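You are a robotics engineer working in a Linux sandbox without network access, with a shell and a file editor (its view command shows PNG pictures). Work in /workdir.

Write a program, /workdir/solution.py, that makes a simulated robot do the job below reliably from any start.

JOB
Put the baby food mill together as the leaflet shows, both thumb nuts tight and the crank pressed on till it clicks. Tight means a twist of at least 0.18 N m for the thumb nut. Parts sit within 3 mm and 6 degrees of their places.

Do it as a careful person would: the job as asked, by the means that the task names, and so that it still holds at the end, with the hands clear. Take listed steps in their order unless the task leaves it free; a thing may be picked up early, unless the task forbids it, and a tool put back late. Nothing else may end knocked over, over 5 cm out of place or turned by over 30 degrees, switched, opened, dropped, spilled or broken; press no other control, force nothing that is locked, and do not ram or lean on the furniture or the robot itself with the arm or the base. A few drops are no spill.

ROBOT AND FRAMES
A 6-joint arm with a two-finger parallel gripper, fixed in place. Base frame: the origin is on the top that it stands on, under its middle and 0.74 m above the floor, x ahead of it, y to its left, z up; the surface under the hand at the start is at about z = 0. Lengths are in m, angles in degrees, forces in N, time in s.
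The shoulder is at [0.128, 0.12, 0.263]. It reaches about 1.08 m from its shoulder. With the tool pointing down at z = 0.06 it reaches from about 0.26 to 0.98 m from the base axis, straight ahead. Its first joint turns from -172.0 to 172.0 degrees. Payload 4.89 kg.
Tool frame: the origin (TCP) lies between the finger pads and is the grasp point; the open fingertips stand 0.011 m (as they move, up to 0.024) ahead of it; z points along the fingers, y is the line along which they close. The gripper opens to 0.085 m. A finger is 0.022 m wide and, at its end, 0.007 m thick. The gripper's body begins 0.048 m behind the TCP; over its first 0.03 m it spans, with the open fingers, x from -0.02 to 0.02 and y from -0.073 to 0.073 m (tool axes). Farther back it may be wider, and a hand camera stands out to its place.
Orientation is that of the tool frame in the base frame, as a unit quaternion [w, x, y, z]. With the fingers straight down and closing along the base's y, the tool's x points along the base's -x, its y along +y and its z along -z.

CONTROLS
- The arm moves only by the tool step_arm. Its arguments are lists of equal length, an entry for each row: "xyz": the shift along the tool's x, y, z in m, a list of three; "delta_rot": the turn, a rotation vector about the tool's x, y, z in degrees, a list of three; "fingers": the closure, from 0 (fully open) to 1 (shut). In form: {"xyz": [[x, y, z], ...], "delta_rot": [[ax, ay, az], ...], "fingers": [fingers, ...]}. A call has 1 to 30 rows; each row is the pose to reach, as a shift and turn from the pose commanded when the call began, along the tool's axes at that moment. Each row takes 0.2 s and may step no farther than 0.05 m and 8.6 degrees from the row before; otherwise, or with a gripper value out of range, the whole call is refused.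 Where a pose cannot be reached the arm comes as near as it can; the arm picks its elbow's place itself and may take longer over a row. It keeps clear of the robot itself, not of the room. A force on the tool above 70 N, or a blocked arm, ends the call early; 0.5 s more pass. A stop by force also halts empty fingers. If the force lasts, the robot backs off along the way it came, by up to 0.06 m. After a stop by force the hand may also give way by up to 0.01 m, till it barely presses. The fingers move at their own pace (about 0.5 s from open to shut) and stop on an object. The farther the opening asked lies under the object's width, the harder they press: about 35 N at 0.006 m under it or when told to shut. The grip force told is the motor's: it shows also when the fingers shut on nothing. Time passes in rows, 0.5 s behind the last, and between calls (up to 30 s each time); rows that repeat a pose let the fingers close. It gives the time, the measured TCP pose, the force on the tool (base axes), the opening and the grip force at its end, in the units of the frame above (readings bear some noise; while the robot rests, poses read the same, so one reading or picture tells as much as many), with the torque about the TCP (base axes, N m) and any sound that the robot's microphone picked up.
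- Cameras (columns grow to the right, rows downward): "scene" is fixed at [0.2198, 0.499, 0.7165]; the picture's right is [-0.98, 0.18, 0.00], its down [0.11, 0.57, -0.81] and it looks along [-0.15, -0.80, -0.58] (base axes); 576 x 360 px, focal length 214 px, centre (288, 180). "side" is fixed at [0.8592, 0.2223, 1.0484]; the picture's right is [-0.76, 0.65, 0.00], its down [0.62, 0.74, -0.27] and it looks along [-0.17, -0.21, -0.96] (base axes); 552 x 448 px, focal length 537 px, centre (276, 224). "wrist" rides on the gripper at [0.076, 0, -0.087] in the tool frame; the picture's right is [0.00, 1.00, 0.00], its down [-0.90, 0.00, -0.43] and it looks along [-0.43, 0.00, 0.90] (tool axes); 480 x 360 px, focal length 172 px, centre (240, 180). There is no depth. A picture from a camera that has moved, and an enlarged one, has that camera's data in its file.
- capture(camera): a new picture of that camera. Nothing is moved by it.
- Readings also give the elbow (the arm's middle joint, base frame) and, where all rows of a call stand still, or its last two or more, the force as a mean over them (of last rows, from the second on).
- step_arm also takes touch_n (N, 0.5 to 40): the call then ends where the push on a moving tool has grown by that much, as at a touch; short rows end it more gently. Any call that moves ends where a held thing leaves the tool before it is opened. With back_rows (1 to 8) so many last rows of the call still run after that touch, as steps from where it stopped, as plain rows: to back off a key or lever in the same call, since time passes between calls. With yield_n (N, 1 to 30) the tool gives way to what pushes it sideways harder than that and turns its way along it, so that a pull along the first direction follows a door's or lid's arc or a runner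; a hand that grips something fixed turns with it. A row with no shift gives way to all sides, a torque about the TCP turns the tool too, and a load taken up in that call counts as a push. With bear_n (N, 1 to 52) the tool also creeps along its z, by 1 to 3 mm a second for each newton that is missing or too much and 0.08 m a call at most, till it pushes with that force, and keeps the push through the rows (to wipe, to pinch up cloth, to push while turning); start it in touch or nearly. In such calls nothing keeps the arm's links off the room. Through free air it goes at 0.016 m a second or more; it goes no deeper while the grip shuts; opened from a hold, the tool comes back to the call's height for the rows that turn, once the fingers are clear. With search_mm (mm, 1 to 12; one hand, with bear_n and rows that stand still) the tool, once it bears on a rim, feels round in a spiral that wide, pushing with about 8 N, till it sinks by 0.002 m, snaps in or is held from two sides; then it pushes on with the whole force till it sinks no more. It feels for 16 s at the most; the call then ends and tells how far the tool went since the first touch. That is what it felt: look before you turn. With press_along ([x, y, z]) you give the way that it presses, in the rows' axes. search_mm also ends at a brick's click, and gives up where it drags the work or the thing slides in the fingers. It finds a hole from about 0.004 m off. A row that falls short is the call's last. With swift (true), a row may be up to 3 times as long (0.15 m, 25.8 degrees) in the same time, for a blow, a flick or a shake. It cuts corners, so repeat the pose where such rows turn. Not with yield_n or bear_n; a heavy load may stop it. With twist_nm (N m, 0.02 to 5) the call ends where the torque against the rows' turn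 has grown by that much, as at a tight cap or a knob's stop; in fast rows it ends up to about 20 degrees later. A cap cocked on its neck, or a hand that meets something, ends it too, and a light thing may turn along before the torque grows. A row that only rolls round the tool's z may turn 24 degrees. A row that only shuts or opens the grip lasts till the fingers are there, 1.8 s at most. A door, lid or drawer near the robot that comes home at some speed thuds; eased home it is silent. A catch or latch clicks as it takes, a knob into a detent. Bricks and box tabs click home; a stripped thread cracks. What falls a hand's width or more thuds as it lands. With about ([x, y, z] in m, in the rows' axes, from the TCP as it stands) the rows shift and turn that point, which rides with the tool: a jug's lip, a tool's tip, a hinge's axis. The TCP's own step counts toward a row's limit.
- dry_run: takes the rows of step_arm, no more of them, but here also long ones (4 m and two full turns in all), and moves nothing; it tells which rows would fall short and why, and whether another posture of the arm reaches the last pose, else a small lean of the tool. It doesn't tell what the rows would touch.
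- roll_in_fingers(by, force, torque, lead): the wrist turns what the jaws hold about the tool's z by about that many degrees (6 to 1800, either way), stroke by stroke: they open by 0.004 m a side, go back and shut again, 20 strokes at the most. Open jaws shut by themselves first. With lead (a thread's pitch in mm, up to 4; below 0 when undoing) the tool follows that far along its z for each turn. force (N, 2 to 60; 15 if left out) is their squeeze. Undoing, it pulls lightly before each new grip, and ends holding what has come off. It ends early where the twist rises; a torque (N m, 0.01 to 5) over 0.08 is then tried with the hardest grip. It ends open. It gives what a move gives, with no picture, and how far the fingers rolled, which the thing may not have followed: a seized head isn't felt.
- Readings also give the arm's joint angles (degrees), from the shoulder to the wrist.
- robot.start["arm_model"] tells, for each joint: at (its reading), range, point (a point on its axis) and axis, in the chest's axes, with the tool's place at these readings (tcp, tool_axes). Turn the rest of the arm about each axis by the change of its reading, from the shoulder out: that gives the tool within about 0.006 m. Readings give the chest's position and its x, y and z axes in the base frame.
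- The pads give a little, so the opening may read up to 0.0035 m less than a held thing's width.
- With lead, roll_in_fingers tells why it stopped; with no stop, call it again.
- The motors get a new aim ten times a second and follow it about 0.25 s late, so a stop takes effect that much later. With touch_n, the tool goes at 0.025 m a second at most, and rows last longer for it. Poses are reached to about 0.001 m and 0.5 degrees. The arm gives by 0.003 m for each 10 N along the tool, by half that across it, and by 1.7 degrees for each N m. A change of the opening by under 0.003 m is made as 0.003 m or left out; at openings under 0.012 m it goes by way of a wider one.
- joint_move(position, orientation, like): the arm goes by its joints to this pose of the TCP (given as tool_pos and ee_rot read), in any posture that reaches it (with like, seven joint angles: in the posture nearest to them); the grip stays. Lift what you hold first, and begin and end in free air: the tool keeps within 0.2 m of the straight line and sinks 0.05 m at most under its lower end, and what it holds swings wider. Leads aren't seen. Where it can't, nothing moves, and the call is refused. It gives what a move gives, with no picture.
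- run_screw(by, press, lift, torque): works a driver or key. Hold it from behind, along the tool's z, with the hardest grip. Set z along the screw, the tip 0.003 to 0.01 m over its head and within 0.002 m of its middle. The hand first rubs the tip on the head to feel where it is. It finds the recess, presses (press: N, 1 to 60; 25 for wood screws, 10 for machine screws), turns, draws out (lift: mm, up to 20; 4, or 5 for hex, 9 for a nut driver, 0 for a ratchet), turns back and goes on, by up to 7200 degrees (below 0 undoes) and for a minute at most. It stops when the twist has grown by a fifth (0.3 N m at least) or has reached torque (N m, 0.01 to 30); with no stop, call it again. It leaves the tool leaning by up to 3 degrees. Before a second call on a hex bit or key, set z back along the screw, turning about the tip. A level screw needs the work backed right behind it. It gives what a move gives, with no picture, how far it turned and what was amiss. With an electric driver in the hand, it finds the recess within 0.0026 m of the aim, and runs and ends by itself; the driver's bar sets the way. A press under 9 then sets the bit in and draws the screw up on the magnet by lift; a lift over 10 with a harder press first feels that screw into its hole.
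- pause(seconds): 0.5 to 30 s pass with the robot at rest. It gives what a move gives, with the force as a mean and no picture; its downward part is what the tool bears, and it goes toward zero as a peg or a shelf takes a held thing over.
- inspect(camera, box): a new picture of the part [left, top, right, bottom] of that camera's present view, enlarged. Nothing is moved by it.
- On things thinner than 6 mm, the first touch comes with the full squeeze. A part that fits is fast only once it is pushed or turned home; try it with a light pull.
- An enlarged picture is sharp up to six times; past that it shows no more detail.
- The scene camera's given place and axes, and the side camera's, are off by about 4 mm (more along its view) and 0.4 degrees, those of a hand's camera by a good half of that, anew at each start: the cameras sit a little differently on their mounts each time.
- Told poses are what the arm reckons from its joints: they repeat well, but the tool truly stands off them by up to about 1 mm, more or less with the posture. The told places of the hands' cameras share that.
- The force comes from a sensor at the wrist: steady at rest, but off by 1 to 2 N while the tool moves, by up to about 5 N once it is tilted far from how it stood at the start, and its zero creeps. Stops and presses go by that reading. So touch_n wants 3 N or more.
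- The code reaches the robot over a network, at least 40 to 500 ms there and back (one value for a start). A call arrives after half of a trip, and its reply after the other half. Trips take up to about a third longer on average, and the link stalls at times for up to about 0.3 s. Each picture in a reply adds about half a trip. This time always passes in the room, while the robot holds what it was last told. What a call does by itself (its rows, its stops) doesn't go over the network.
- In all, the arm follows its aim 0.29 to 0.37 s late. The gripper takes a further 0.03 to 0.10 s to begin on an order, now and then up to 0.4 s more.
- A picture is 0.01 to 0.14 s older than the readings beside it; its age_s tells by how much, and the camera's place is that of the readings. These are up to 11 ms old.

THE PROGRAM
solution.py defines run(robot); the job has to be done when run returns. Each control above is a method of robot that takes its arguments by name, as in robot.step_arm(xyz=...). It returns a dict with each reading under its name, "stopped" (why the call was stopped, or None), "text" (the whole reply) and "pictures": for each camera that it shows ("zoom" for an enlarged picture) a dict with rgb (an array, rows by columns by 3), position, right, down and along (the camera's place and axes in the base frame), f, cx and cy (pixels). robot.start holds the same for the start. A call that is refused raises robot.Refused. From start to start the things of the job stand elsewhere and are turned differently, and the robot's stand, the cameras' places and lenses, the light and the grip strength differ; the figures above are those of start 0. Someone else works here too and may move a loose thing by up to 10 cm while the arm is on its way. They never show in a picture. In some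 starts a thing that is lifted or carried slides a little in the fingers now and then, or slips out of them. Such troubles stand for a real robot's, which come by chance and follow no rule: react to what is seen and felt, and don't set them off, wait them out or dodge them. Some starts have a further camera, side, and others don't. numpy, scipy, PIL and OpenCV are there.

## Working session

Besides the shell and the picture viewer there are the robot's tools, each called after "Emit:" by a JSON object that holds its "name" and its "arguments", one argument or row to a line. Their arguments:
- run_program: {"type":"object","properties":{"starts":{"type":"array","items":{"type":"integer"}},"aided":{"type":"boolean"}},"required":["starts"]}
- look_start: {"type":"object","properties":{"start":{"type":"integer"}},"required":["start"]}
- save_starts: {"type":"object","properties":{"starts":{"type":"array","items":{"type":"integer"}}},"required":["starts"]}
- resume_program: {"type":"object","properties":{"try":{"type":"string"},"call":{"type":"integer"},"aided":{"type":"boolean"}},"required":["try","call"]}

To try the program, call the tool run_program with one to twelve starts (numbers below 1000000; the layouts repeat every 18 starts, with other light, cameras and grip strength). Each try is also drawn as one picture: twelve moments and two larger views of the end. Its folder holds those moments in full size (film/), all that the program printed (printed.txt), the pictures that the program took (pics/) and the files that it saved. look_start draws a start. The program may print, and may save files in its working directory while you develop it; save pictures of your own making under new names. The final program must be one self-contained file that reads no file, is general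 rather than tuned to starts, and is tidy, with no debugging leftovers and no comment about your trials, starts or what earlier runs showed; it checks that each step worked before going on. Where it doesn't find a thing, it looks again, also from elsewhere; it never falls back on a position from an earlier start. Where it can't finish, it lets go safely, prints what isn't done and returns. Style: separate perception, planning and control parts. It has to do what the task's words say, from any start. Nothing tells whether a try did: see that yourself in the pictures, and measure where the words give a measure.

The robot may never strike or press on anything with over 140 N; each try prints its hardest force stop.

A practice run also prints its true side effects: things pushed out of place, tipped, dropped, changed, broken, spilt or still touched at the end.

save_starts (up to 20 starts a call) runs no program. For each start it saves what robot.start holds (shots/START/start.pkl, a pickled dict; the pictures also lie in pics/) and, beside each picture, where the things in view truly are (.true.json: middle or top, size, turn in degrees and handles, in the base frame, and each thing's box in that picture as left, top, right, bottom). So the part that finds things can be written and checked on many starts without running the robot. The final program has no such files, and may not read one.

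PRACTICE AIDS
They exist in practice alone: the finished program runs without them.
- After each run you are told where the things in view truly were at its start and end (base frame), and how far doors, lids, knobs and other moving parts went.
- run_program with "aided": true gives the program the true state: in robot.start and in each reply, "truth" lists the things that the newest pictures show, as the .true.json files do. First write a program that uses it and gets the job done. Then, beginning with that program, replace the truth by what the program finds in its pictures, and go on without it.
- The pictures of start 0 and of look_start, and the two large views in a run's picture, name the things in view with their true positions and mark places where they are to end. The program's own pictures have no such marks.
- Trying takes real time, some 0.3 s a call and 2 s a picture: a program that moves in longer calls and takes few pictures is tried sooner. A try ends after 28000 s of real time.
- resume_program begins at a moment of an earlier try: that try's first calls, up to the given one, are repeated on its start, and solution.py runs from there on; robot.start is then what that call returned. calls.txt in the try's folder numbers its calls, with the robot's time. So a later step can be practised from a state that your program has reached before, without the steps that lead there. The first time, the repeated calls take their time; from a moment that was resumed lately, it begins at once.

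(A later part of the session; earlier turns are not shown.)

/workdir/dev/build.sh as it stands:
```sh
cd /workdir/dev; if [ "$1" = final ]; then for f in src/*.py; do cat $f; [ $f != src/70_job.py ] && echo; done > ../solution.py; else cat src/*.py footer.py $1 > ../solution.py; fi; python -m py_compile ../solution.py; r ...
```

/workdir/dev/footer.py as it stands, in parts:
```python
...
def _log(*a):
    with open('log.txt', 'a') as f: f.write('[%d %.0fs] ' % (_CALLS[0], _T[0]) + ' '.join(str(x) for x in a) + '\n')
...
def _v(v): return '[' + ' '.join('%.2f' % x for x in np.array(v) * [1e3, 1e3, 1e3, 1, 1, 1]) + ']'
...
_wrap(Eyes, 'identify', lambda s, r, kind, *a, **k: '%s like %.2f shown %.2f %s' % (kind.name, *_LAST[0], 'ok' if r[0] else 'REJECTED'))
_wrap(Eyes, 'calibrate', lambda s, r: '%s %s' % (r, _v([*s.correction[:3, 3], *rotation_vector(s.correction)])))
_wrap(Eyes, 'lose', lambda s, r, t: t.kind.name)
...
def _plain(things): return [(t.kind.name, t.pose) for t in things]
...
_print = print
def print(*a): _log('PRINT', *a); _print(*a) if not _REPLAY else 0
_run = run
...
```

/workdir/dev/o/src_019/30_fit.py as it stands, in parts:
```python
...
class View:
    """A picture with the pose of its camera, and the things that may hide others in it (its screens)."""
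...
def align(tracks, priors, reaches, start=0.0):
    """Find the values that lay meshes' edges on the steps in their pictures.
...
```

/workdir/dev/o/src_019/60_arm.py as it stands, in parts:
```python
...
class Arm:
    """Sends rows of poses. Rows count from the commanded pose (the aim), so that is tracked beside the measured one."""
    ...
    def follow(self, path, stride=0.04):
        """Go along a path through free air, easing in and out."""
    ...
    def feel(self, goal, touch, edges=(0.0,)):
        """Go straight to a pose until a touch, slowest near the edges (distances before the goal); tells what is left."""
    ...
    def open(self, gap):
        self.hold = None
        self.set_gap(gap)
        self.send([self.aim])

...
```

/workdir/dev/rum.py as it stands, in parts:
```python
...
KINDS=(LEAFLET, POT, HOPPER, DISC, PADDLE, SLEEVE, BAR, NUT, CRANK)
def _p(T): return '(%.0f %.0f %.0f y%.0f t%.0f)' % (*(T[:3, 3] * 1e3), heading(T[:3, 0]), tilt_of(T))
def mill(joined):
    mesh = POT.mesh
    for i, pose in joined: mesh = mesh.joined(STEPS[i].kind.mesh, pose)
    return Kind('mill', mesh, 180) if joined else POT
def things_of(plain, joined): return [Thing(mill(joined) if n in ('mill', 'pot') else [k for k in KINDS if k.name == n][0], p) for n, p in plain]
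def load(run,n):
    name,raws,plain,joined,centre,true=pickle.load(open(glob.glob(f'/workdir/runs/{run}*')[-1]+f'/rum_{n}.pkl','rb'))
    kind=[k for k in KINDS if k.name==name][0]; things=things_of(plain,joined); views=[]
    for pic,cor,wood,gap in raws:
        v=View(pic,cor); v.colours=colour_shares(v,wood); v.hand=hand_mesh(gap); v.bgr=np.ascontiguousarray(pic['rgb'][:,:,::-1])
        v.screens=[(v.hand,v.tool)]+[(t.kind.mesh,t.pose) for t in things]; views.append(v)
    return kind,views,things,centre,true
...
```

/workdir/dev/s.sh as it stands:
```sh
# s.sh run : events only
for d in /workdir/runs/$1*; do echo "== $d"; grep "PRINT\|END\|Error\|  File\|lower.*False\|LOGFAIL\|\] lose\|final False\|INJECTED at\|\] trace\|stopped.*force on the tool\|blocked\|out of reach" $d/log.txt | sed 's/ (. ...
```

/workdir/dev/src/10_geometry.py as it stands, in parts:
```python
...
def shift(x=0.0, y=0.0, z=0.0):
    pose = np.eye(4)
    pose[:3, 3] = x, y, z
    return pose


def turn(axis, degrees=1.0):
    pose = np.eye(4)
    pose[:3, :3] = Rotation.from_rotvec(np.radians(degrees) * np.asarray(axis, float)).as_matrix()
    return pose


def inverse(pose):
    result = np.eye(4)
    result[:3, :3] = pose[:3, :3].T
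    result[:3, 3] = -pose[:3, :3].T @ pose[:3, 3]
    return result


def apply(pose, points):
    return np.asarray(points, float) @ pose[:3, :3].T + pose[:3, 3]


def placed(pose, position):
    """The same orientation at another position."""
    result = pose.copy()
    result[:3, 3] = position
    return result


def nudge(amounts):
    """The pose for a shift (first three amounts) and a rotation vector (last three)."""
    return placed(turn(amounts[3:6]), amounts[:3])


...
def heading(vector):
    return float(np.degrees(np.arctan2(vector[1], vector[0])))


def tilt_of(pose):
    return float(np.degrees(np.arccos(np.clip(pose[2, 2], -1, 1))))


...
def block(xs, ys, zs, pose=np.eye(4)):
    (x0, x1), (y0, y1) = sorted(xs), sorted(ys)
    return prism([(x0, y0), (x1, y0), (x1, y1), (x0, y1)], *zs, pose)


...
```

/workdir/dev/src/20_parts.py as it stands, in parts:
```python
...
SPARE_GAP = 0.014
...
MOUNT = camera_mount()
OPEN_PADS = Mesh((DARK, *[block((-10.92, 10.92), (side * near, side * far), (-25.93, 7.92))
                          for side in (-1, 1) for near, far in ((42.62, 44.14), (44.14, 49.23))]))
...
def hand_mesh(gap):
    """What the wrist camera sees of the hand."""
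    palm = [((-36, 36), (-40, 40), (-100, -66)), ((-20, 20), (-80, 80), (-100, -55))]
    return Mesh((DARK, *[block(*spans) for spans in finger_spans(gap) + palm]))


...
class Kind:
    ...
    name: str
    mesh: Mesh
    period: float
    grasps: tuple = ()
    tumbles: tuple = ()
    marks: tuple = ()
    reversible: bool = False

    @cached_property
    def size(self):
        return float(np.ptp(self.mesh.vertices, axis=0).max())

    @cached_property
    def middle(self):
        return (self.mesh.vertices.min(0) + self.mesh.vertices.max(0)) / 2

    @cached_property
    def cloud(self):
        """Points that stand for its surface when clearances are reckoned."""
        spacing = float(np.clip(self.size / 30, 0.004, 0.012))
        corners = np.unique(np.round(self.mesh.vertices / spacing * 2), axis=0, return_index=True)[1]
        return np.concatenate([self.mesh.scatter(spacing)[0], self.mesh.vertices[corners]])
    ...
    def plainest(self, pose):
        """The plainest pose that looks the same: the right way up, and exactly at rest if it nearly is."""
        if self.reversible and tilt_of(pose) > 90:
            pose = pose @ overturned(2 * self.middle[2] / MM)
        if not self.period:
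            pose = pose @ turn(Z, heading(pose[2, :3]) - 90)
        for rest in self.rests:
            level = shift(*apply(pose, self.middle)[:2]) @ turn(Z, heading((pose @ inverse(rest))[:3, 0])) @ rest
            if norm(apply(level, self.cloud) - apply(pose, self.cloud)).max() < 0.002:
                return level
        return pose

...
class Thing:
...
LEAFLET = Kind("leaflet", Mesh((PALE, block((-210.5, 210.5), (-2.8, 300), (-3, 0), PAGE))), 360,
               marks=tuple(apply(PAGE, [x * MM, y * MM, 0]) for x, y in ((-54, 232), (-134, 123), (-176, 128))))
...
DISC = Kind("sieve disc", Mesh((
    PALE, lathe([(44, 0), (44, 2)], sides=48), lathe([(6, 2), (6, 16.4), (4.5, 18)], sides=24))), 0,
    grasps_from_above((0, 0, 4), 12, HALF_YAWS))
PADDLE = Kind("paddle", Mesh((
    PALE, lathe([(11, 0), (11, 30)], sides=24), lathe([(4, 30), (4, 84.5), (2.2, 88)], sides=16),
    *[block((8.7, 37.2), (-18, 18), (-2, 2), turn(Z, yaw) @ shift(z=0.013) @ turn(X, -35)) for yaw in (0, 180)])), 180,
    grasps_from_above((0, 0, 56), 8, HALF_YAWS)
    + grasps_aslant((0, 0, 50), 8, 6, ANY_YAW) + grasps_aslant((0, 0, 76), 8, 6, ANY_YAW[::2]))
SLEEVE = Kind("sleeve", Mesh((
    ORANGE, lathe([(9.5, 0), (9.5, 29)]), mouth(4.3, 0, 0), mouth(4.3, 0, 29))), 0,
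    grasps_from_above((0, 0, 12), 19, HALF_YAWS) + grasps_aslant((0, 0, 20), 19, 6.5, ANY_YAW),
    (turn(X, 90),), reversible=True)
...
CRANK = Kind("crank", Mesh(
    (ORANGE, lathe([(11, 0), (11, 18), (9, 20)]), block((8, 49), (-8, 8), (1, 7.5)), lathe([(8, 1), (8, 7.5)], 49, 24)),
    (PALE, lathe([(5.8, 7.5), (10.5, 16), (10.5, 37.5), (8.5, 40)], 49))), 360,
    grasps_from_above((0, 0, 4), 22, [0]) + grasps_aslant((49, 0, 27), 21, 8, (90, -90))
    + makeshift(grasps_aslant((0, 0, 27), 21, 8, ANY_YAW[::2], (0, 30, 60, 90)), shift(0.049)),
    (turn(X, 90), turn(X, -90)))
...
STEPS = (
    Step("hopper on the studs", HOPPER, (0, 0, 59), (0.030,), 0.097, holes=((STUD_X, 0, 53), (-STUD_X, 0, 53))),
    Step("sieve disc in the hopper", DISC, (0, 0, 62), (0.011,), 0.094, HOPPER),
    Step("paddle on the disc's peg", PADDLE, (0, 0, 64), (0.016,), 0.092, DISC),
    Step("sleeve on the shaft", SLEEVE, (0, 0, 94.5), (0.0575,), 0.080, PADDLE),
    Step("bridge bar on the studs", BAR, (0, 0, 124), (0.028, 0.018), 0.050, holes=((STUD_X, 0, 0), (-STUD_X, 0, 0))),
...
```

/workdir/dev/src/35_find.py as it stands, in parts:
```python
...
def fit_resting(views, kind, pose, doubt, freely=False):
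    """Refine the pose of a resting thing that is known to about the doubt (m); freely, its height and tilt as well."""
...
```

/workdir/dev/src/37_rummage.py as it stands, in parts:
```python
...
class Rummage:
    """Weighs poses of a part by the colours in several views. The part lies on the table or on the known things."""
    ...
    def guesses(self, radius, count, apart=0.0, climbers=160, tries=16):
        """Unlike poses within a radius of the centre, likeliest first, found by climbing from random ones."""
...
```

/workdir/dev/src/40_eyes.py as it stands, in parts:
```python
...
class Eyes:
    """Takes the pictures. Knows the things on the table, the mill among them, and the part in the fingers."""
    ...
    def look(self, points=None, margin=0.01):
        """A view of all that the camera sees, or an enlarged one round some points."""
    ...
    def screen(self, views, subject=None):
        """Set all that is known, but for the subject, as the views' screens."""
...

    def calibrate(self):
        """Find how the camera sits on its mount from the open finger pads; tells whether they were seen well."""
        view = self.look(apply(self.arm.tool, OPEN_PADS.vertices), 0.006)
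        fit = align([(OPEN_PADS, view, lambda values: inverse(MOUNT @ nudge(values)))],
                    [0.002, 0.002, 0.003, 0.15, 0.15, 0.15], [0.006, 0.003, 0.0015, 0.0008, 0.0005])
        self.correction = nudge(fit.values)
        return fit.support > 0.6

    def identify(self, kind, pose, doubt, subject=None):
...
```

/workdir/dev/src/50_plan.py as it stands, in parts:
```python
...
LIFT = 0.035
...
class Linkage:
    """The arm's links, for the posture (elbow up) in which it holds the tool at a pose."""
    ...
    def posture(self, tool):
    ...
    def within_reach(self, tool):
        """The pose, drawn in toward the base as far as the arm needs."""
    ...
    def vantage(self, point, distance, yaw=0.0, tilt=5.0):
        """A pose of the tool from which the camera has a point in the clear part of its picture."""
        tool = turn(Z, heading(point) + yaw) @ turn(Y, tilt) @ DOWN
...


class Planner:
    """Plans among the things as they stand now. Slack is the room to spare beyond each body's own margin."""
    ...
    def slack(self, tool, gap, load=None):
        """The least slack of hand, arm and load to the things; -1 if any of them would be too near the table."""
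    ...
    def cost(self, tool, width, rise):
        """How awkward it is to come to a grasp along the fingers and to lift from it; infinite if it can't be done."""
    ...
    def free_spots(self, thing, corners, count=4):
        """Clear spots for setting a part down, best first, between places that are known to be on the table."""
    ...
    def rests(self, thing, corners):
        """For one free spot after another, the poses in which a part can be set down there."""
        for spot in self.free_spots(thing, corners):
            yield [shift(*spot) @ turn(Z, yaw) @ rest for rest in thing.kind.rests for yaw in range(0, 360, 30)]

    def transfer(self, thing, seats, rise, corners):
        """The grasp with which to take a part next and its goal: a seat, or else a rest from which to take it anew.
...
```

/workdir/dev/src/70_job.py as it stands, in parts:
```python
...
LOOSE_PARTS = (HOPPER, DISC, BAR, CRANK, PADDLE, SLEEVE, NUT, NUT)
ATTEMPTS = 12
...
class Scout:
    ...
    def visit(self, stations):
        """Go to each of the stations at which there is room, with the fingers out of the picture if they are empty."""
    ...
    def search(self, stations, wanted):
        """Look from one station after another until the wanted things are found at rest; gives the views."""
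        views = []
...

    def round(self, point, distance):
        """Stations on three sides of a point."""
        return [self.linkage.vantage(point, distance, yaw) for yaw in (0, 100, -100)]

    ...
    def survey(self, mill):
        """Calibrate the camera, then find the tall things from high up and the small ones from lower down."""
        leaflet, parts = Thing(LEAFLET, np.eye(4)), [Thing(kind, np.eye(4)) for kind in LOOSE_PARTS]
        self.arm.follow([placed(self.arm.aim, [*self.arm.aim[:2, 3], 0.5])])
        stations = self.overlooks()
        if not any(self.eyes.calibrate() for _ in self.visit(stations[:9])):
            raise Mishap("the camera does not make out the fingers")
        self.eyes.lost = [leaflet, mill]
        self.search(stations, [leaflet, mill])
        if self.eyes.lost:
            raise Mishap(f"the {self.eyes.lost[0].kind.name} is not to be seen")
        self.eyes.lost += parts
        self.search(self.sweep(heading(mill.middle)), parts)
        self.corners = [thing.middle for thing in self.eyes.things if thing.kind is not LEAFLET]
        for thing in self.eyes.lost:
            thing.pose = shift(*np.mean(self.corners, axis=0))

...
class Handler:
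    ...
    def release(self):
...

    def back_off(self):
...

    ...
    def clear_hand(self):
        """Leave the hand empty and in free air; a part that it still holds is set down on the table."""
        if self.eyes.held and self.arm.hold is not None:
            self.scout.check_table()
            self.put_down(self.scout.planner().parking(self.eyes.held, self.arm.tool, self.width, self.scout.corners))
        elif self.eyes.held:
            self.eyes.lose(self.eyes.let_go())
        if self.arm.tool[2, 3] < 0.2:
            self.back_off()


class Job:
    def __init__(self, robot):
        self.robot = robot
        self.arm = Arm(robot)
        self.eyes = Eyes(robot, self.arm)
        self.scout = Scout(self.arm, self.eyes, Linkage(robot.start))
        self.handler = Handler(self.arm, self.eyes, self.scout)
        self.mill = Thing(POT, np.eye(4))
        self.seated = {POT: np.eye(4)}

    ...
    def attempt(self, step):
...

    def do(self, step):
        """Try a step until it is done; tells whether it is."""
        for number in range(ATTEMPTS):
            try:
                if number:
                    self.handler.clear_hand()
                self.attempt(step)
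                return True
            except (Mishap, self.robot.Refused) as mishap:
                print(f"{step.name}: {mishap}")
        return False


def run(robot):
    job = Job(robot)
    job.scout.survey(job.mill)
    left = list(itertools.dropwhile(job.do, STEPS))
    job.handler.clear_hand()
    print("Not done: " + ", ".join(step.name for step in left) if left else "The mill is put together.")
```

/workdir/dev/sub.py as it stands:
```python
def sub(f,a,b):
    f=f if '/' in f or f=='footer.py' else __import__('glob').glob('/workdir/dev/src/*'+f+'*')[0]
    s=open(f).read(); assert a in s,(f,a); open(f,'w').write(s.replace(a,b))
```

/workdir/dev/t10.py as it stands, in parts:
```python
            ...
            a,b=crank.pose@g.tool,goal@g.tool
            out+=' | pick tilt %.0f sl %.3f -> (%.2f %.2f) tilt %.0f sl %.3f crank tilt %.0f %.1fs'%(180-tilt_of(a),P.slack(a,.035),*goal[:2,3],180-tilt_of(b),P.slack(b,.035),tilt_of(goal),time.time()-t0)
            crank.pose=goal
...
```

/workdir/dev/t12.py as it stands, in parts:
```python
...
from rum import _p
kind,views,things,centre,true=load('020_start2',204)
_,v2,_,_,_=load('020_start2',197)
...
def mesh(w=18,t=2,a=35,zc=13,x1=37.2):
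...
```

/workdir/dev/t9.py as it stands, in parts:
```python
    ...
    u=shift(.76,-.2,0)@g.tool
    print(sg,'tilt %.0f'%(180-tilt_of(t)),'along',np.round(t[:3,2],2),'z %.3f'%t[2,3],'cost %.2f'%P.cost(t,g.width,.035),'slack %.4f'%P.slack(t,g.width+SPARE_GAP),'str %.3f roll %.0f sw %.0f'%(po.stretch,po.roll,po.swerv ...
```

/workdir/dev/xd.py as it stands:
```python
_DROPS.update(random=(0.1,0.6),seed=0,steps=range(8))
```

```bash
cd /workdir/dev; cat lib.py; cat > e.py <<'EOF'
from sub import sub
sub('eyes','''    def calibrate(self):
        """Find how the camera sits on its mount from the open finger pads; tells whether they were seen well."""
        view = self.look(apply(self.arm.tool, OPEN_PADS.vertices), 0.006)
        fit = align([(OPEN_PADS, view, lambda values: inverse(MOUNT @ nudge(values)))],
                    [0.002, 0.002, 0.003, 0.15, 0.15, 0.15], [0.006, 0.003, 0.0015, 0.0008, 0.0005])
        self.correction = nudge(fit.values)
        return fit.support > 0.6
''','''    def calibrate(self, landmark=None, views=()):
        """Find how the camera sits on its mount from the open finger pads, and from views of a standing thing.

        Tells whether they were made out well.
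        """
        def landmark_from(view):
            return lambda values: inverse(view.tool @ MOUNT @ nudge(values)) @ landmark.pose @ nudge(values[6:])

        pads = self.look(apply(self.arm.tool, OPEN_PADS.vertices), 0.006)
        tracks = [(OPEN_PADS, pads, lambda values: inverse(MOUNT @ nudge(values)))]
        tracks += [(landmark.kind.mesh, view, landmark_from(view)) for view in self.screen(views, landmark)]
        fit = align(tracks, [0.002, 0.002, 0.003, 0.2, 0.2, 0.2, 0.003, 0.003, 0.0005, 0.05, 0.05, 1],
                    [0.006, 0.003, 0.0015, 0.0008, 0.0005])
        if fit.support > 0.6:
            self.correction = nudge(fit.values)
        return fit.support > 0.6
''')
sub('job','''        return [self.linkage.vantage(point, distance, yaw) for yaw in (0, 100, -100)]''',
'''        return [self.linkage.vantage(point, distance, yaw, tilt=-8) for yaw in (110, 0, -110)]''')
sub('job','''        self.corners = [thing.middle for''','''        if mill in self.eyes.things:
            self.eyes.calibrate(mill, [self.eyes.look(mill.cloud) for _ in self.visit(self.round(mill.middle, 0.33))])
        self.corners = [thing.middle for''')
sub('parts','''block((8.7, 37.2), (-18, 18), (-2, 2), turn(Z, yaw) @ shift(z=0.013)''','''block((8.7, 37.2), (-18.5, 18.5), (-2, 2), turn(Z, yaw) @ shift(z=0.012)''')
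sub('footer.py',"lambda s, r: '%s %s' % (r, _v([*s.corr","lambda s, r, *a: '%s %s' % (r, _v([*s.corr")
EOF
python e.py
cat > x3.py <<'EOF'
def _run(robot):
    job = Job(robot); sc = job.scout; e = job.eyes
    cals = []
    old = Eyes.calibrate
    def cal(self, *a):
        r = old(self, *a); cals.append(self.correction); return r
    Eyes.calibrate = cal
    sc.survey(job.mill)
    out = {}
    for t in [t for t in e.things if t.kind in (PADDLE, SLEEVE, CRANK, DISC)]:
        views = [e.look([t.middle], t.kind.size / 2 + 0.035) for _ in sc.visit(sc.round(t.middle, 0.3))]
        out[t.kind.name] = ([v.raw for v in views], t.pose, _TRUTH.get(t.kind.name.split()[-1]))
    _pk.dump((cals, out, _plain(e.things), _TRUTH), open('cal.pkl', 'wb'))
EOF
sh build.sh x3.py
```

```text
import glob,pickle,sys,time,os
for _f in sorted(glob.glob('/workdir/dev/src/*.py')): exec(compile(open(_f).read(),_f,'exec'))
np.set_printoptions(suppress=True,linewidth=200,precision=4)
```

Emit:
{"name": "run_program", "arguments": {
  "starts": [2,9,13],
  "aided": true
}}

```text
start 2: the program ran to its end; ended at 123 s after 68 calls; force stops 0; side effects: none; picture: runs/021_start2/film.png
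truly, at the start (base frame, m): food mill pot middle [0.582, 0.028, 0.071], turned 51.0 degrees; mill hopper middle [0.909, -0.158, 0.033], turned 143.0 degrees; sieve disc middle [0.852, -0.382, 0.009], turned 135.0 degrees; mill paddle middle [0.726, -0.308, 0.044], turned 33.0 degrees; pressure sleeve middle [0.687, -0.238, 0.015], turned -169.0 degrees; bridge bar middle [0.766, -0.197, 0.004], turned 136.0 degrees; thumb nut middle [0.665, -0.176, 0.008], turned 91.0 degrees; thumb nut middle [0.879, -0.305, 0.008], turned -44.0 degrees; mill crank middle [0.73, -0.039, 0.011], turned 23.0 degrees
truly, at the end (base frame, m): food mill pot middle [0.582, 0.028, 0.071], turned 51.0 degrees; mill hopper middle [0.909, -0.158, 0.033], turned 143.0 degrees; sieve disc middle [0.852, -0.382, 0.009], turned 135.0 degrees; mill paddle middle [0.726, -0.308, 0.044], turned 33.0 degrees; pressure sleeve middle [0.687, -0.238, 0.015], turned -169.0 degrees; bridge bar middle [0.766, -0.197, 0.004], turned 136.0 degrees; thumb nut middle [0.665, -0.176, 0.008], turned 91.0 degrees; thumb nut middle [0.879, -0.305, 0.008], turned -44.0 degrees; mill crank middle [0.73, -0.039, 0.011], turned 23.0 degrees; food mill leaflet middle [0.315, -0.159, 0.133], turned 131.0 degrees

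start 9: the program ran to its end; ended at 121 s after 65 calls; force stops 0; side effects: none; picture: runs/021_start9/film.png
truly, at the start (base frame, m): food mill pot middle [0.597, 0.052, 0.071], turned 24.0 degrees; mill hopper middle [0.949, -0.12, 0.033], turned 130.0 degrees; sieve disc middle [0.863, -0.345, 0.009], turned -32.0 degrees; mill paddle middle [0.803, -0.26, 0.044], turned 57.0 degrees; pressure sleeve middle [0.746, -0.09, 0.015], turned -177.0 degrees; bridge bar middle [0.841, -0.177, 0.004], turned 135.0 degrees; thumb nut middle [0.709, -0.243, 0.008], turned -109.0 degrees; thumb nut middle [0.946, -0.281, 0.008], turned -30.0 degrees; mill crank middle [0.819, -0.045, 0.02], turned -115.0 degrees; food mill leaflet middle [0.395, -0.123, 0.133], turned 136.0 degrees
truly, at the end (base frame, m): food mill pot middle [0.597, 0.052, 0.071], turned 24.0 degrees; mill hopper middle [0.949, -0.12, 0.033], turned 130.0 degrees; sieve disc middle [0.863, -0.345, 0.009], turned -32.0 degrees; mill paddle middle [0.803, -0.26, 0.044], turned 57.0 degrees; pressure sleeve middle [0.746, -0.09, 0.015], turned -177.0 degrees; bridge bar middle [0.841, -0.177, 0.004], turned 135.0 degrees; thumb nut middle [0.709, -0.243, 0.008], turned -109.0 degrees; thumb nut middle [0.946, -0.281, 0.008], turned -30.0 degrees; mill crank middle [0.819, -0.045, 0.02], turned -115.0 degrees; food mill leaflet middle [0.395, -0.123, 0.133], turned 136.0 degrees

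start 13: the program ran to its end; ended at 128 s after 74 calls; force stops 0; side effects: none; picture: runs/021_start13/film.png
truly, at the start (base frame, m): food mill pot middle [0.635, -0.027, 0.071], turned 122.0 degrees; mill hopper middle [0.955, -0.183, 0.033], turned 140.0 degrees; sieve disc middle [0.858, -0.405, 0.009], turned -38.0 degrees; mill paddle middle [0.747, -0.347, 0.044], turned 46.0 degrees; pressure sleeve middle [0.727, -0.222, 0.015], turned 131.0 degrees; bridge bar middle [0.807, -0.219, 0.004], turned 125.0 degrees; thumb nut middle [0.672, -0.233, 0.008], turned -36.0 degrees; thumb nut middle [0.94, -0.354, 0.008], turned -47.0 degrees; mill crank middle [0.825, -0.111, 0.02], turned -146.0 degrees; food mill leaflet middle [0.424, -0.291, 0.133], turned 135.0 degrees
truly, at the end (base frame, m): food mill pot middle [0.635, -0.027, 0.071], turned 122.0 degrees; mill hopper middle [0.955, -0.183, 0.033], turned 140.0 degrees; sieve disc middle [0.858, -0.405, 0.009], turned -38.0 degrees; mill paddle middle [0.747, -0.347, 0.044], turned 46.0 degrees; pressure sleeve middle [0.727, -0.222, 0.015], turned 131.0 degrees; bridge bar middle [0.807, -0.219, 0.004], turned 125.0 degrees; thumb nut middle [0.672, -0.233, 0.008], turned -36.0 degrees; thumb nut middle [0.94, -0.354, 0.008], turned -47.0 degrees; mill crank middle [0.825, -0.111, 0.02], turned -146.0 degrees; food mill leaflet middle [0.424, -0.291, 0.133], turned 135.0 degrees
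```

```bash
cd /workdir/dev; grep calibrate /workdir/runs/021*/log.txt | cut -c15-150; cat > t13.py <<'EOF'
from rum import *
for d in sorted(glob.glob('/workdir/runs/021*')):
    cals,out,plain,truth=pickle.load(open(d+'/cal.pkl','rb')); things=things_of(plain,[])
    for name,(raws,pose,tr) in out.items():
        kind=[k for k in KINDS if k.name==name][0]; line='%s %-10s'%(d[-7:],name)
        for cal in (cals[0],cals[-1]):
            views=[]
            for pic,cor,wood,gap in raws:
                v=View(pic,cal); v.hand=hand_mesh(gap); v.screens=[(v.hand,v.tool)]+[(t.kind.mesh,t.pose) for t in things if t.kind is not kind]; views.append(v)
            p,f=fit_resting(views,kind,pose,.004,True)
            line+=' | err %s low %.1f sup %.2f'%(np.round((apply(p,kind.middle)-tr[0]['centre'])*1e3,1),apply(p,kind.cloud)[:,2].min()*1e3,f.support)
        print(line,len(raws))
EOF
python t13.py
```

```text
021_start13/log.txt:[3 6s] calibrate True [0.75 0.95 -2.78 -0.05 -0.04 -0.14] (0.1s cpu)
021_start13/log.txt:[46 52s] calibrate True [0.83 0.79 -2.69 -0.17 -0.11 -0.16] (0.1s cpu)
021_start2/log.txt:[3 5s] calibrate True [0.29 0.61 0.77 0.04 0.08 -0.01] (0.1s cpu)
021_start2/log.txt:[40 44s] calibrate True [-0.10 0.77 0.80 0.12 0.30 0.07] (0.1s cpu)
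021_start9/log.txt:[3 5s] calibrate True [-0.56 -0.72 2.37 0.05 -0.05 -0.15] (0.1s cpu)
021_start9/log.txt:[37 42s] calibrate True [-0.56 -0.49 2.29 0.17 -0.04 -0.12] (0.1s cpu)
start13 paddle     | err [ 0.5  0.4 -1.6] low -1.8 sup 0.62 | err [ 0.4  0.3 -0.3] low -0.5 sup 0.67 3
start13 sieve disc | err [ 0.9  0.5 -0.7] low -1.0 sup 0.92 | err [0.9 0.4 0.6] low 0.3 sup 0.90 3
start13 crank      | err [ 0.8  0.4 -1.1] low -0.9 sup 0.74 | err [ 0.8  0.3 -0.1] low -0.0 sup 0.76 3
start13 sleeve     | err [ 0.4  0.2 -1.5] low -1.0 sup 0.92 | err [ 0.3  0.2 -0.3] low 0.2 sup 0.99 3
_start2 paddle     | err [ 0.6 -1.4 -1.3] low -1.6 sup 0.45 | err [ 0.3 -0.5 -0.5] low -0.7 sup 0.66 3
_start2 sieve disc | err [ 0.4 -1.4  1.1] low 1.0 sup 0.59 | err [ 0.7 -0.8  0.2] low -0.1 sup 0.93 3
_start2 crank      | err [-0.7 -0.2  0.5] low -0.2 sup 0.55 | err [-0.1 -0.1 -0.2] low -0.4 sup 0.69 3
_start2 sleeve     | err [ 0.8 -1.  -0. ] low 0.0 sup 0.53 | err [ 0.2 -0.8 -0.4] low 0.1 sup 0.92 3
_start9 paddle     | err [-0.5  0.2  0.4] low 0.2 sup 0.66 | err [-0.5  0.2 -0.7] low -0.9 sup 0.66 3
_start9 sieve disc | err [-0.1 -0.3  0.9] low 0.6 sup 0.84 | err [-0.  -0.3 -0.1] low -0.3 sup 0.95 3
_start9 crank      | err [ 0.2 -0.4  0.9] low 0.8 sup 0.83 | err [ 0.2 -0.4 -0.3] low -0.3 sup 0.82 3
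_start9 sleeve     | err [-0.2 -0.2  0.7] low 1.2 sup 0.98 | err [-0.2 -0.2 -0.3] low 0.1 sup 0.98 3
```

```bash
cd /workdir/dev; grep "trace paddle" /workdir/runs/020_start2/log.txt | cut -c1-250; cat > t14.py <<'EOF'
from rum import *
kind,views,things,centre,true=load('020_start2',204)
st=pickle.load(open('/workdir/runs/020_start2/state_2.pkl','rb')); L=Linkage(st[1]); corners=st[7]
R=Rummage(kind,views,things,centre); G=R.guesses(kind.size/2+.03,8)
p,f=max((fit_resting(views,kind,g,.004,True) for g in G),key=lambda r:r[1].support)
p=shift(z=-apply(p,kind.cloud)[:,2].min())@p
print(_p(p),np.round(apply(p,kind.middle)*1e3),f.support,[(t.kind.name,np.round(t.middle*1e3)) for t in things])
for T in (things,[t for t in things if t.kind.name in('mill','leaflet')]):
    P=Planner(L,T); c=np.array([P.cost(p@g.tool,g.width,LIFT) for g in kind.grasps]); print(np.isfinite(c).sum())
    for g,x in zip(kind.grasps,c):
        tool=p@g.tool
        if tool[2,2]<-.45: print(_p(g.tool),'tilt %.0f'%(180-tilt_of(tool)),'cost %.1f'%x,'slack %.4f'%P.slack(tool,g.width+SPARE_GAP),'str %.2f roll %.0f'%(L.posture(tool).stretch,L.posture(tool).roll)) if np.isfinite(x) and T is things else 0
    try: r=P.transfer(Thing(kind,p),[things[[t.kind.name for t in things].index('mill')].pose@shift(z=.064)@turn(Z,y) for y in (0,180)],.092,corners); print(_p(r[0].tool),_p(r[1]),r[2])
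    except Mishap as e: print(e)
EOF
python t14.py | head -40
```

```text
[197 318s] trace paddle NOT FOUND mid [651. -72. 167.] (651.4 -72.8 122.6 | yaw 44.9 tilt 0.5) TRUE [(array([ 652., -207.,   10.]), 131.0, 99)] (4.7s cpu)
[204 342s] trace paddle FOUND mid [ 652. -207.   15.] (685.7 -179.1 20.7 | yaw 130.5 tilt 97.8) TRUE [(array([ 652., -207.,   10.]), 131.0, 99)] (4.8s cpu)Traceback (most recent call last):
  File "/workdir/dev/t14.py", line 7, in <module>
    print(_p(p),np.round(apply(p,kind.middle)*1e3),f.support,[(t.kind.name,np.round(t.middle*1e3)) for t in things])
          ^^
NameError: name '_p' is not defined. Did you mean: 'np'?
```

```bash
cd /workdir/dev; sed -i 's/^from rum import \*/from rum import *\nfrom rum import _p/' t14.py; python t14.py | head -40; python rum.py 020_start2 204 | head -3
```

```text
(685 -180 21 y-49 t97) [ 651. -208.   16.] 0.5816203143893591 [('leaflet', array([ 329., -150.,  131.])), ('mill', array([583.,  27.,  71.])), ('bridge bar', array([ 766., -200.,    4.])), ('crank', array([730., -42.,  11.])), ('sleeve', array([ 687., -241.,   15.])), ('thumb nut', array([ 666., -178.,    8.])), ('thumb nut', array([ 881., -310.,    8.]))]
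6
(5 18 50 y-105 t90) tilt 21 cost 2.3 slack 0.0047 str 0.71 roll -80
(5 18 50 y95 t90) tilt 21 cost 2.6 slack 0.0047 str 0.71 roll 100
(0 18 50 y-90 t90) tilt 8 cost 1.3 slack 0.0087 str 0.63 roll -76
(0 18 50 y110 t90) tilt 8 cost 1.7 slack 0.0087 str 0.63 roll 104
(-5 18 50 y-75 t90) tilt 13 cost 2.6 slack 0.0032 str 0.55 roll -73
(-5 18 50 y125 t90) tilt 13 cost 3.2 slack 0.0032 str 0.55 roll 107
there is no way to take the paddle
6
there is no way to take the paddle
paddle true [(array([ 652., -207.,   10.]), 131.0, 99)] 6.3s
(686 -180 19 y-49 t93) 0.91 -> (685 -180 18 y-49 t97) [ 651. -208.   13.] sup 0.58 n 827 score 0.82 low -3.1
(679 -191 10 y-50 t22) 0.85 -> (679 -192 4 y-44 t15) [ 671. -184.   47.] sup 0.25 n 789 score 0.75 low -5.6
```

View /workdir/dev/a.png

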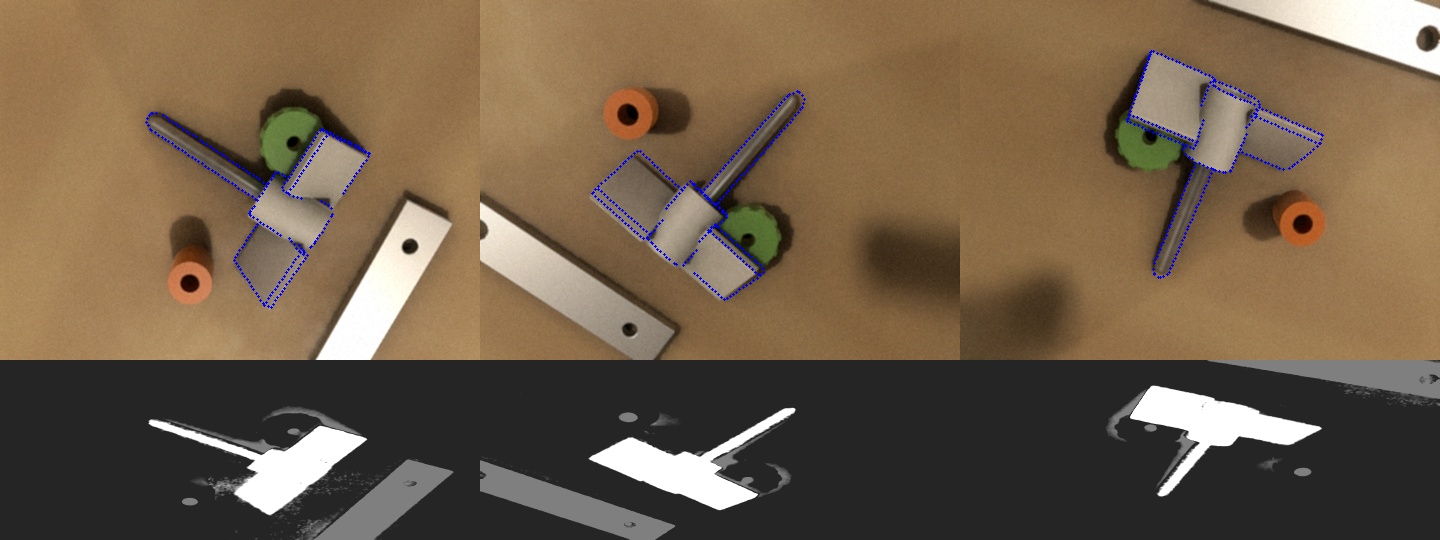

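```bash
cd /workdir/dev; cat >> t14.py <<'EOF'
P=Planner(L,[])
for g in kind.grasps:
    tool=p@g.tool
    if tool[2,2]<-.6 and abs(tool[2,1])<.1: q=L.posture(tool); print(_p(g.tool),'tilt %.0f'%(180-tilt_of(tool)),'cost %.1f'%P.cost(tool,g.width,LIFT),'slack %.4f'%P.slack(tool,g.width+SPARE_GAP),'str %.2f roll %.0f sw %.0f'%(q.stretch,q.roll,q.swerve), 'z %.1f'%(tool[2,3]*1e3), Planner(L,things).slack(tool,g.width+SPARE_GAP))
EOF
python t14.py | tail -22
```

```text
(0 18 50 y110 t90) tilt 8 cost 1.7 slack 0.0087 str 0.63 roll 104
(-5 18 50 y-75 t90) tilt 13 cost 2.6 slack 0.0032 str 0.55 roll -73
(-5 18 50 y125 t90) tilt 13 cost 3.2 slack 0.0032 str 0.55 roll 107
there is no way to take the paddle
6
there is no way to take the paddle
(0 19 60 y-90 t135) tilt 52 cost inf slack -1.0000 str 0.56 roll -95 sw 52 z 33.2 -1.0
(0 19 60 y90 t135) tilt 52 cost 0.6 slack 0.0400 str 0.56 roll 85 sw 52 z 33.2 -0.05879937131780705
(0 21 57 y-90 t120) tilt 37 cost 0.6 slack 0.0400 str 0.57 roll -87 sw 37 z 35.2 -0.05459216792607313
(0 21 57 y90 t120) tilt 37 cost 0.7 slack 0.0400 str 0.57 roll 93 sw 37 z 35.2 -0.05459216792607313
(0 20 53 y-90 t105) tilt 22 cost 0.5 slack 0.0400 str 0.59 roll -82 sw 22 z 35.3 -0.03935512480398685
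(0 20 53 y90 t105) tilt 22 cost 0.8 slack 0.0400 str 0.59 roll 98 sw 22 z 35.3 -0.03935512480398685
(0 18 50 y-90 t90) tilt 8 cost 0.5 slack 0.0400 str 0.63 roll -76 sw 8 z 33.8 0.0086582479756498
(0 18 50 y110 t90) tilt 8 cost 0.9 slack 0.0400 str 0.63 roll 104 sw 8 z 33.8 0.0086582479756498
(0 19 86 y-90 t135) tilt 52 cost inf slack -1.0000 str 0.55 roll -99 sw 51 z 30.1 -1.0
(0 19 86 y90 t135) tilt 52 cost 0.5 slack 0.0400 str 0.55 roll 81 sw 51 z 30.1 -0.05750457952381481
(0 21 83 y-90 t120) tilt 37 cost 0.7 slack 0.0400 str 0.56 roll -91 sw 37 z 32.0 -0.058660840952620086
(0 21 83 y90 t120) tilt 37 cost 0.7 slack 0.0400 str 0.56 roll 89 sw 37 z 32.0 -0.058660840952620086
(0 20 79 y-90 t105) tilt 22 cost 0.6 slack 0.0400 str 0.58 roll -84 sw 22 z 32.2 -0.05887768499413043
(0 20 79 y90 t105) tilt 22 cost 0.8 slack 0.0400 str 0.58 roll 96 sw 22 z 32.2 -0.05887768499413043
(0 18 76 y-90 t90) tilt 8 cost 0.5 slack 0.0400 str 0.61 roll -78 sw 8 z 30.6 -0.0033597211992629043
(0 18 76 y110 t90) tilt 8 cost 0.9 slack 0.0400 str 0.61 roll 102 sw 8 z 30.6 -0.0033597211992629043
```

```bash
cd /workdir/dev; cat > e.py <<'EOF'
from sub import sub
sub('parts','''        for rest in self.rests:
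            level = shift(*apply(pose, self.middle)[:2]) @ turn(Z, heading((pose @ inverse(rest))[:3, 0])) @ rest''',
'''        for rest in self.rests:
            level = shift(*apply(pose, self.middle)[:2]) @ turn(Z, heading((pose @ inverse(rest))[:3, 0])) @ rest''')
sub('parts','''    @cached_property
    def rests(self):
        """The poses in which it can stand or lie on a level top with its middle over the origin, upright first."""
        turned = [(pose, apply(pose, self.mesh.vertices)) for pose in (np.eye(4), *self.tumbles)]
        return [placed(pose, [*-apply(pose, self.middle)[:2], -points[:, 2].min()]) for pose, points in turned]
''','''    def grounded(self, pose):
        """The pose with the same turn in which it touches the table with its middle over the origin."""
        return shift(*-apply(pose, self.middle)[:2], -apply(pose, self.mesh.vertices)[:, 2].min()) @ pose

    @cached_property
    def rests(self):
        """The poses in which it can stand or lie on the table, upright first."""
        return [self.grounded(pose) for pose in (np.eye(4), *self.tumbles)]
''')
sub('plan','''        """For one free spot after another, the poses in which a part can be set down there."""
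        for spot in self.free_spots(thing, corners):
            yield [shift(*spot) @ turn(Z, yaw) @ rest for rest in thing.kind.rests for yaw in range(0, 360, 30)]
''','''        """For one free spot after another, the poses in which a part can be set down; at last, also as it lies now."""
        choices = thing.kind.rests, thing.kind.rests + [thing.kind.grounded(thing.pose)]
        for ways, spot in itertools.product(choices, self.free_spots(thing, corners)):
            yield [shift(*spot) @ turn(Z, yaw) @ way for way in ways for yaw in range(0, 360, 30)]
''')
sub('job','''        leaflet, parts = Thing(LEAFLET, np.eye(4)), [Thing(kind, np.eye(4)) for kind in LOOSE_PARTS]
''','''        leaflet, parts = Thing(LEAFLET, np.eye(4)), [Thing(kind, np.eye(4)) for kind in LOOSE_PARTS]
        self.eyes.things, self.eyes.lost = [], [leaflet, mill]
''')
sub('job','''        self.eyes.lost = [leaflet, mill]
        self.search(stations''','''        self.search(stations''')
sub('job','''        if self.arm.tool[2, 3] < 0.2:
            self.back_off()
''','''        if self.arm.tool[2, 3] < 0.2:
            self.back_off()

    def withdraw(self):
        """Take the hand up, clear of everything; what it still holds is first lowered onto what lies beneath."""
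        if self.arm.hold is not None:
            self.arm.feel(shift(z=-self.arm.aim[2, 3]) @ self.arm.aim, 4)
            self.release()
        self.arm.follow([self.scout.linkage.within_reach(placed(self.arm.aim, [*self.arm.aim[:2, 3], 0.42]))])
''')
sub('job','''    def do(self, step):
        """Try a step until it is done; tells whether it is."""
        for number in range(ATTEMPTS):
            try:
                if number:
                    self.handler.clear_hand()
                self.attempt(step)
                return True
            except (Mishap, self.robot.Refused) as mishap:
                print(f"{step.name}: {mishap}")
        return False


def run(robot):
    job = Job(robot)
    job.scout.survey(job.mill)
    left = list(itertools.dropwhile(job.do, STEPS))
    job.handler.clear_hand()
    print(''','''    def do(self, step):
        """Try a step until it is done, each time with an empty hand; tells whether it is."""
        return persist(step.name, ATTEMPTS, self.handler.clear_hand, lambda: self.attempt(step))


def persist(name, attempts, *actions):
    """Do the actions in turn, and begin again whatever goes wrong; tells whether they went through."""
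    for _ in range(attempts):
        try:
            for action in actions:
                action()
            return True
        except Exception as trouble:
            print(f"{name}: {trouble}")
    return False


def run(robot):
    job, left = Job(robot), STEPS
    if persist("looking round", 3, lambda: job.scout.survey(job.mill)):
        left = list(itertools.dropwhile(job.do, STEPS))
    persist("emptying the hand", 3, job.handler.clear_hand)
    persist("clearing away", 3, job.handler.withdraw)
    print(''')
sub('job','''        self.robot = robot
        self.arm = Arm(robot)''','''        self.arm = Arm(robot)''')
sub('footer.py','''def print(*a): _log('PRINT', *a);''','''import sys as _sys
def print(*a):
    if _sys.exc_info()[0] and not issubclass(_sys.exc_info()[0], Mishap): _log('BUG', _tb.format_exc())
    _log('PRINT', *a);''')
sub('s.sh','Error','Error\\|BUG') if False else 0
EOF
python e.py; sed -i 's/Error\\|/Error\\|BUG\\|/' s.sh; tail -8 footer.py | head -3; grep -n "def print" -A3 footer.py; time python t14.py | grep -v " tilt "
```

```text
        _DROPS.update({i: [g.uniform(*_DROPS['random'])] for i in _DROPS['steps']})
    if _RESUME:
        f = open('/workdir/runs/%s/calls.pkl' % _RESUME[0], 'rb'); _REPLAY.append(('start', {}, _pk.load(f)))
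137:def print(*a):
138-    if _sys.exc_info()[0] and not issubclass(_sys.exc_info()[0], Mishap): _log('BUG', _tb.format_exc())
139-    _log('PRINT', *a); _print(*a) if not _REPLAY else 0
140-_run = run
(685 -180 21 y-49 t97) [ 651. -208.   16.] 0.5816203143893591 [('leaflet', array([ 329., -150.,  131.])), ('mill', array([583.,  27.,  71.])), ('bridge bar', array([ 766., -200.,    4.])), ('crank', array([730., -42.,  11.])), ('sleeve', array([ 687., -241.,   15.])), ('thumb nut', array([ 666., -178.,    8.])), ('thumb nut', array([ 881., -310.,    8.]))]
6
(0 18 50 y-90 t90) (727 -361 21 y161 t97) False
6
(0 18 50 y110 t90) (693 -248 21 y131 t97) False
real	0m19.757s
user	0m19.430s
sys	0m0.691s
```

```bash
cd /workdir/dev; echo "_DROPS.update(random=(0.1,0.6),seed=0,steps=range(2,8))" > xd.py; sh build.sh xd.py
```

```text
(no output)
```

Emit:
{"name": "run_program", "arguments": {
  "starts": [2,7,10],
  "aided": true
}}

```text
start 2: the program ran to its end; ended at 1266 s after 545 calls; force stops 0; side effects: none; picture: runs/022_start2/film.png
truly, at the start (base frame, m): food mill pot middle [0.582, 0.028, 0.071], turned 51.0 degrees; mill hopper middle [0.909, -0.158, 0.033], turned 143.0 degrees; sieve disc middle [0.852, -0.382, 0.009], turned 135.0 degrees; mill paddle middle [0.726, -0.308, 0.044], turned 33.0 degrees; pressure sleeve middle [0.687, -0.238, 0.015], turned -169.0 degrees; bridge bar middle [0.766, -0.197, 0.004], turned 136.0 degrees; thumb nut middle [0.665, -0.176, 0.008], turned 91.0 degrees; thumb nut middle [0.879, -0.305, 0.008], turned -44.0 degrees; mill crank middle [0.73, -0.039, 0.011], turned 23.0 degrees
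truly, at the end (base frame, m): food mill pot middle [0.579, 0.028, 0.071], turned 51.0 degrees; mill hopper middle [0.579, 0.027, 0.091], turned -129.0 degrees; sieve disc middle [0.58, 0.027, 0.071], turned -171.0 degrees; mill paddle middle [0.58, 0.027, 0.108], turned 48.0 degrees; pressure sleeve middle [0.58, 0.027, 0.109], turned 30.0 degrees; bridge bar middle [0.579, 0.027, 0.128], turned -129.0 degrees; thumb nut middle [0.631, 0.092, 0.14], turned 163.0 degrees; thumb nut middle [0.528, -0.036, 0.14], turned 85.0 degrees; mill crank middle [0.565, 0.008, 0.158], turned -129.0 degrees
paddle on the disc's peg: the part slipped out of the fingers
sleeve on the shaft: the part slipped out of the fingers
bridge bar on the studs: the part slipped out of the fingers
first thumb nut tight: a move ended early (stopped in row 8: the arm was blocked; the commanded pose is now the measured one)
first thumb nut tight: the part slipped out of the fingers
the thumb nut caught on its way down
the thumb nut caught on its way down
second thumb nut tight: the part slipped out of the fingers
crank pressed on: the part slipped out of the fingers
The mill is put together.

start 7: the program ran to its end; ended at 611 s after 247 calls; force stops 0; side effects: none; picture: runs/022_start7/film.png
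truly, at the start (base frame, m): food mill pot middle [0.588, 0.105, 0.071], turned 86.0 degrees; mill hopper middle [0.913, -0.095, 0.033], turned 135.0 degrees; sieve disc middle [0.801, -0.318, 0.009], turned -39.0 degrees; mill paddle middle [0.714, -0.22, 0.044], turned 46.0 degrees; pressure sleeve middle [0.623, -0.107, 0.015], turned 116.0 degrees; bridge bar middle [0.81, -0.15, 0.004], turned 135.0 degrees; thumb nut middle [0.691, -0.074, 0.008], turned 47.0 degrees; thumb nut middle [0.892, -0.264, 0.008], turned -46.0 degrees; mill crank middle [0.784, -0.008, 0.02], turned -136.0 degrees; food mill leaflet middle [0.369, -0.149, 0.133], turned 136.0 degrees
truly, at the end (base frame, m): food mill pot middle [0.588, 0.105, 0.071], turned 86.0 degrees; mill hopper middle [0.588, 0.104, 0.092], turned 86.0 degrees; sieve disc middle [0.588, 0.104, 0.071], turned 32.0 degrees; mill paddle middle [0.588, 0.104, 0.108], turned 83.0 degrees; pressure sleeve middle [0.656, -0.071, 0.01], turned 137.0 degrees; bridge bar middle [0.81, -0.15, 0.004], turned 135.0 degrees; thumb nut middle [0.691, -0.074, 0.008], turned 47.0 degrees; thumb nut middle [0.892, -0.264, 0.008], turned -46.0 degrees; mill crank middle [0.784, -0.008, 0.02], turned -136.0 degrees
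the sieve disc caught on its way down
paddle on the disc's peg: the part slipped out of the fingers
paddle on the disc's peg: the fingers missed the paddle
sleeve on the shaft: the part slipped out of the fingers
sleeve on the shaft: there is no way to take the sleeve
sleeve on the shaft: there is no way to take the sleeve
sleeve on the shaft: there is no way to take the sleeve
sleeve on the shaft: there is no way to take the sleeve
sleeve on the shaft: there is no way to take the sleeve
sleeve on the shaft: there is no way to take the sleeve
sleeve on the shaft: there is no way to take the sleeve
sleeve on the shaft: there is no way to take the sleeve
sleeve on the shaft: there is no way to take the sleeve
sleeve on the shaft: there is no way to take the sleeve
sleeve on the shaft: there is no way to take the sleeve
Not done: sleeve on the shaft, bridge bar on the studs, first thumb nut tight, second thumb nut tight, crank pressed on

start 10: the program ran to its end; ended at 3940 s after 1598 calls; force stops 0; side effects: none; picture: runs/022_start10/film.png
truly, at the start (base frame, m): food mill pot middle [0.691, 0.021, 0.071], turned -53.0 degrees; mill hopper middle [0.985, -0.18, 0.033], turned 137.0 degrees; sieve disc middle [0.865, -0.378, 0.009], turned 128.0 degrees; mill paddle middle [0.832, -0.29, 0.044], turned 43.0 degrees; pressure sleeve middle [0.757, -0.266, 0.015], turned -92.0 degrees; bridge bar middle [0.867, -0.214, 0.004], turned 135.0 degrees; thumb nut middle [0.73, -0.213, 0.008], turned -38.0 degrees; thumb nut middle [0.94, -0.335, 0.008], turned -36.0 degrees; mill crank middle [0.851, -0.079, 0.02], turned -131.0 degrees; food mill leaflet middle [0.535, -0.261, 0.133], turned 131.0 degrees
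truly, at the end (base frame, m): food mill pot middle [0.69, 0.021, 0.071], turned -54.0 degrees; mill hopper middle [0.689, 0.021, 0.092], turned 126.0 degrees; sieve disc middle [0.689, 0.021, 0.071], turned 135.0 degrees; mill paddle middle [0.889, -0.321, 0.01], turned 64.0 degrees; pressure sleeve middle [0.757, -0.266, 0.015], turned -92.0 degrees; bridge bar middle [0.867, -0.214, 0.004], turned 135.0 degrees; thumb nut middle [0.73, -0.213, 0.008], turned -38.0 degrees; thumb nut middle [0.945, -0.337, 0.008], turned -33.0 degrees; mill crank middle [0.851, -0.079, 0.02], turned -131.0 degrees
the hopper caught on its way down
the hopper caught on its way down
the hopper caught on its way down
paddle on the disc's peg: the part slipped out of the fingers
paddle on the disc's peg: the paddle is not to be seen
paddle on the disc's peg: the paddle is not to be seen
paddle on the disc's peg: the paddle is not to be seen
paddle on the disc's peg: the paddle is not to be seen
paddle on the disc's peg: the paddle is not to be seen
paddle on the disc's peg: the paddle is not to be seen
paddle on the disc's peg: the paddle is not to be seen
paddle on the disc's peg: the paddle is not to be seen
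paddle on the disc's peg: the paddle is not to be seen
paddle on the disc's peg: the paddle is not to be seen
paddle on the disc's peg: the paddle is not to be seen
Not done: paddle on the disc's peg, sleeve on the shaft, bridge bar on the studs, first thumb nut tight, second thumb nut tight, crank pressed on
```

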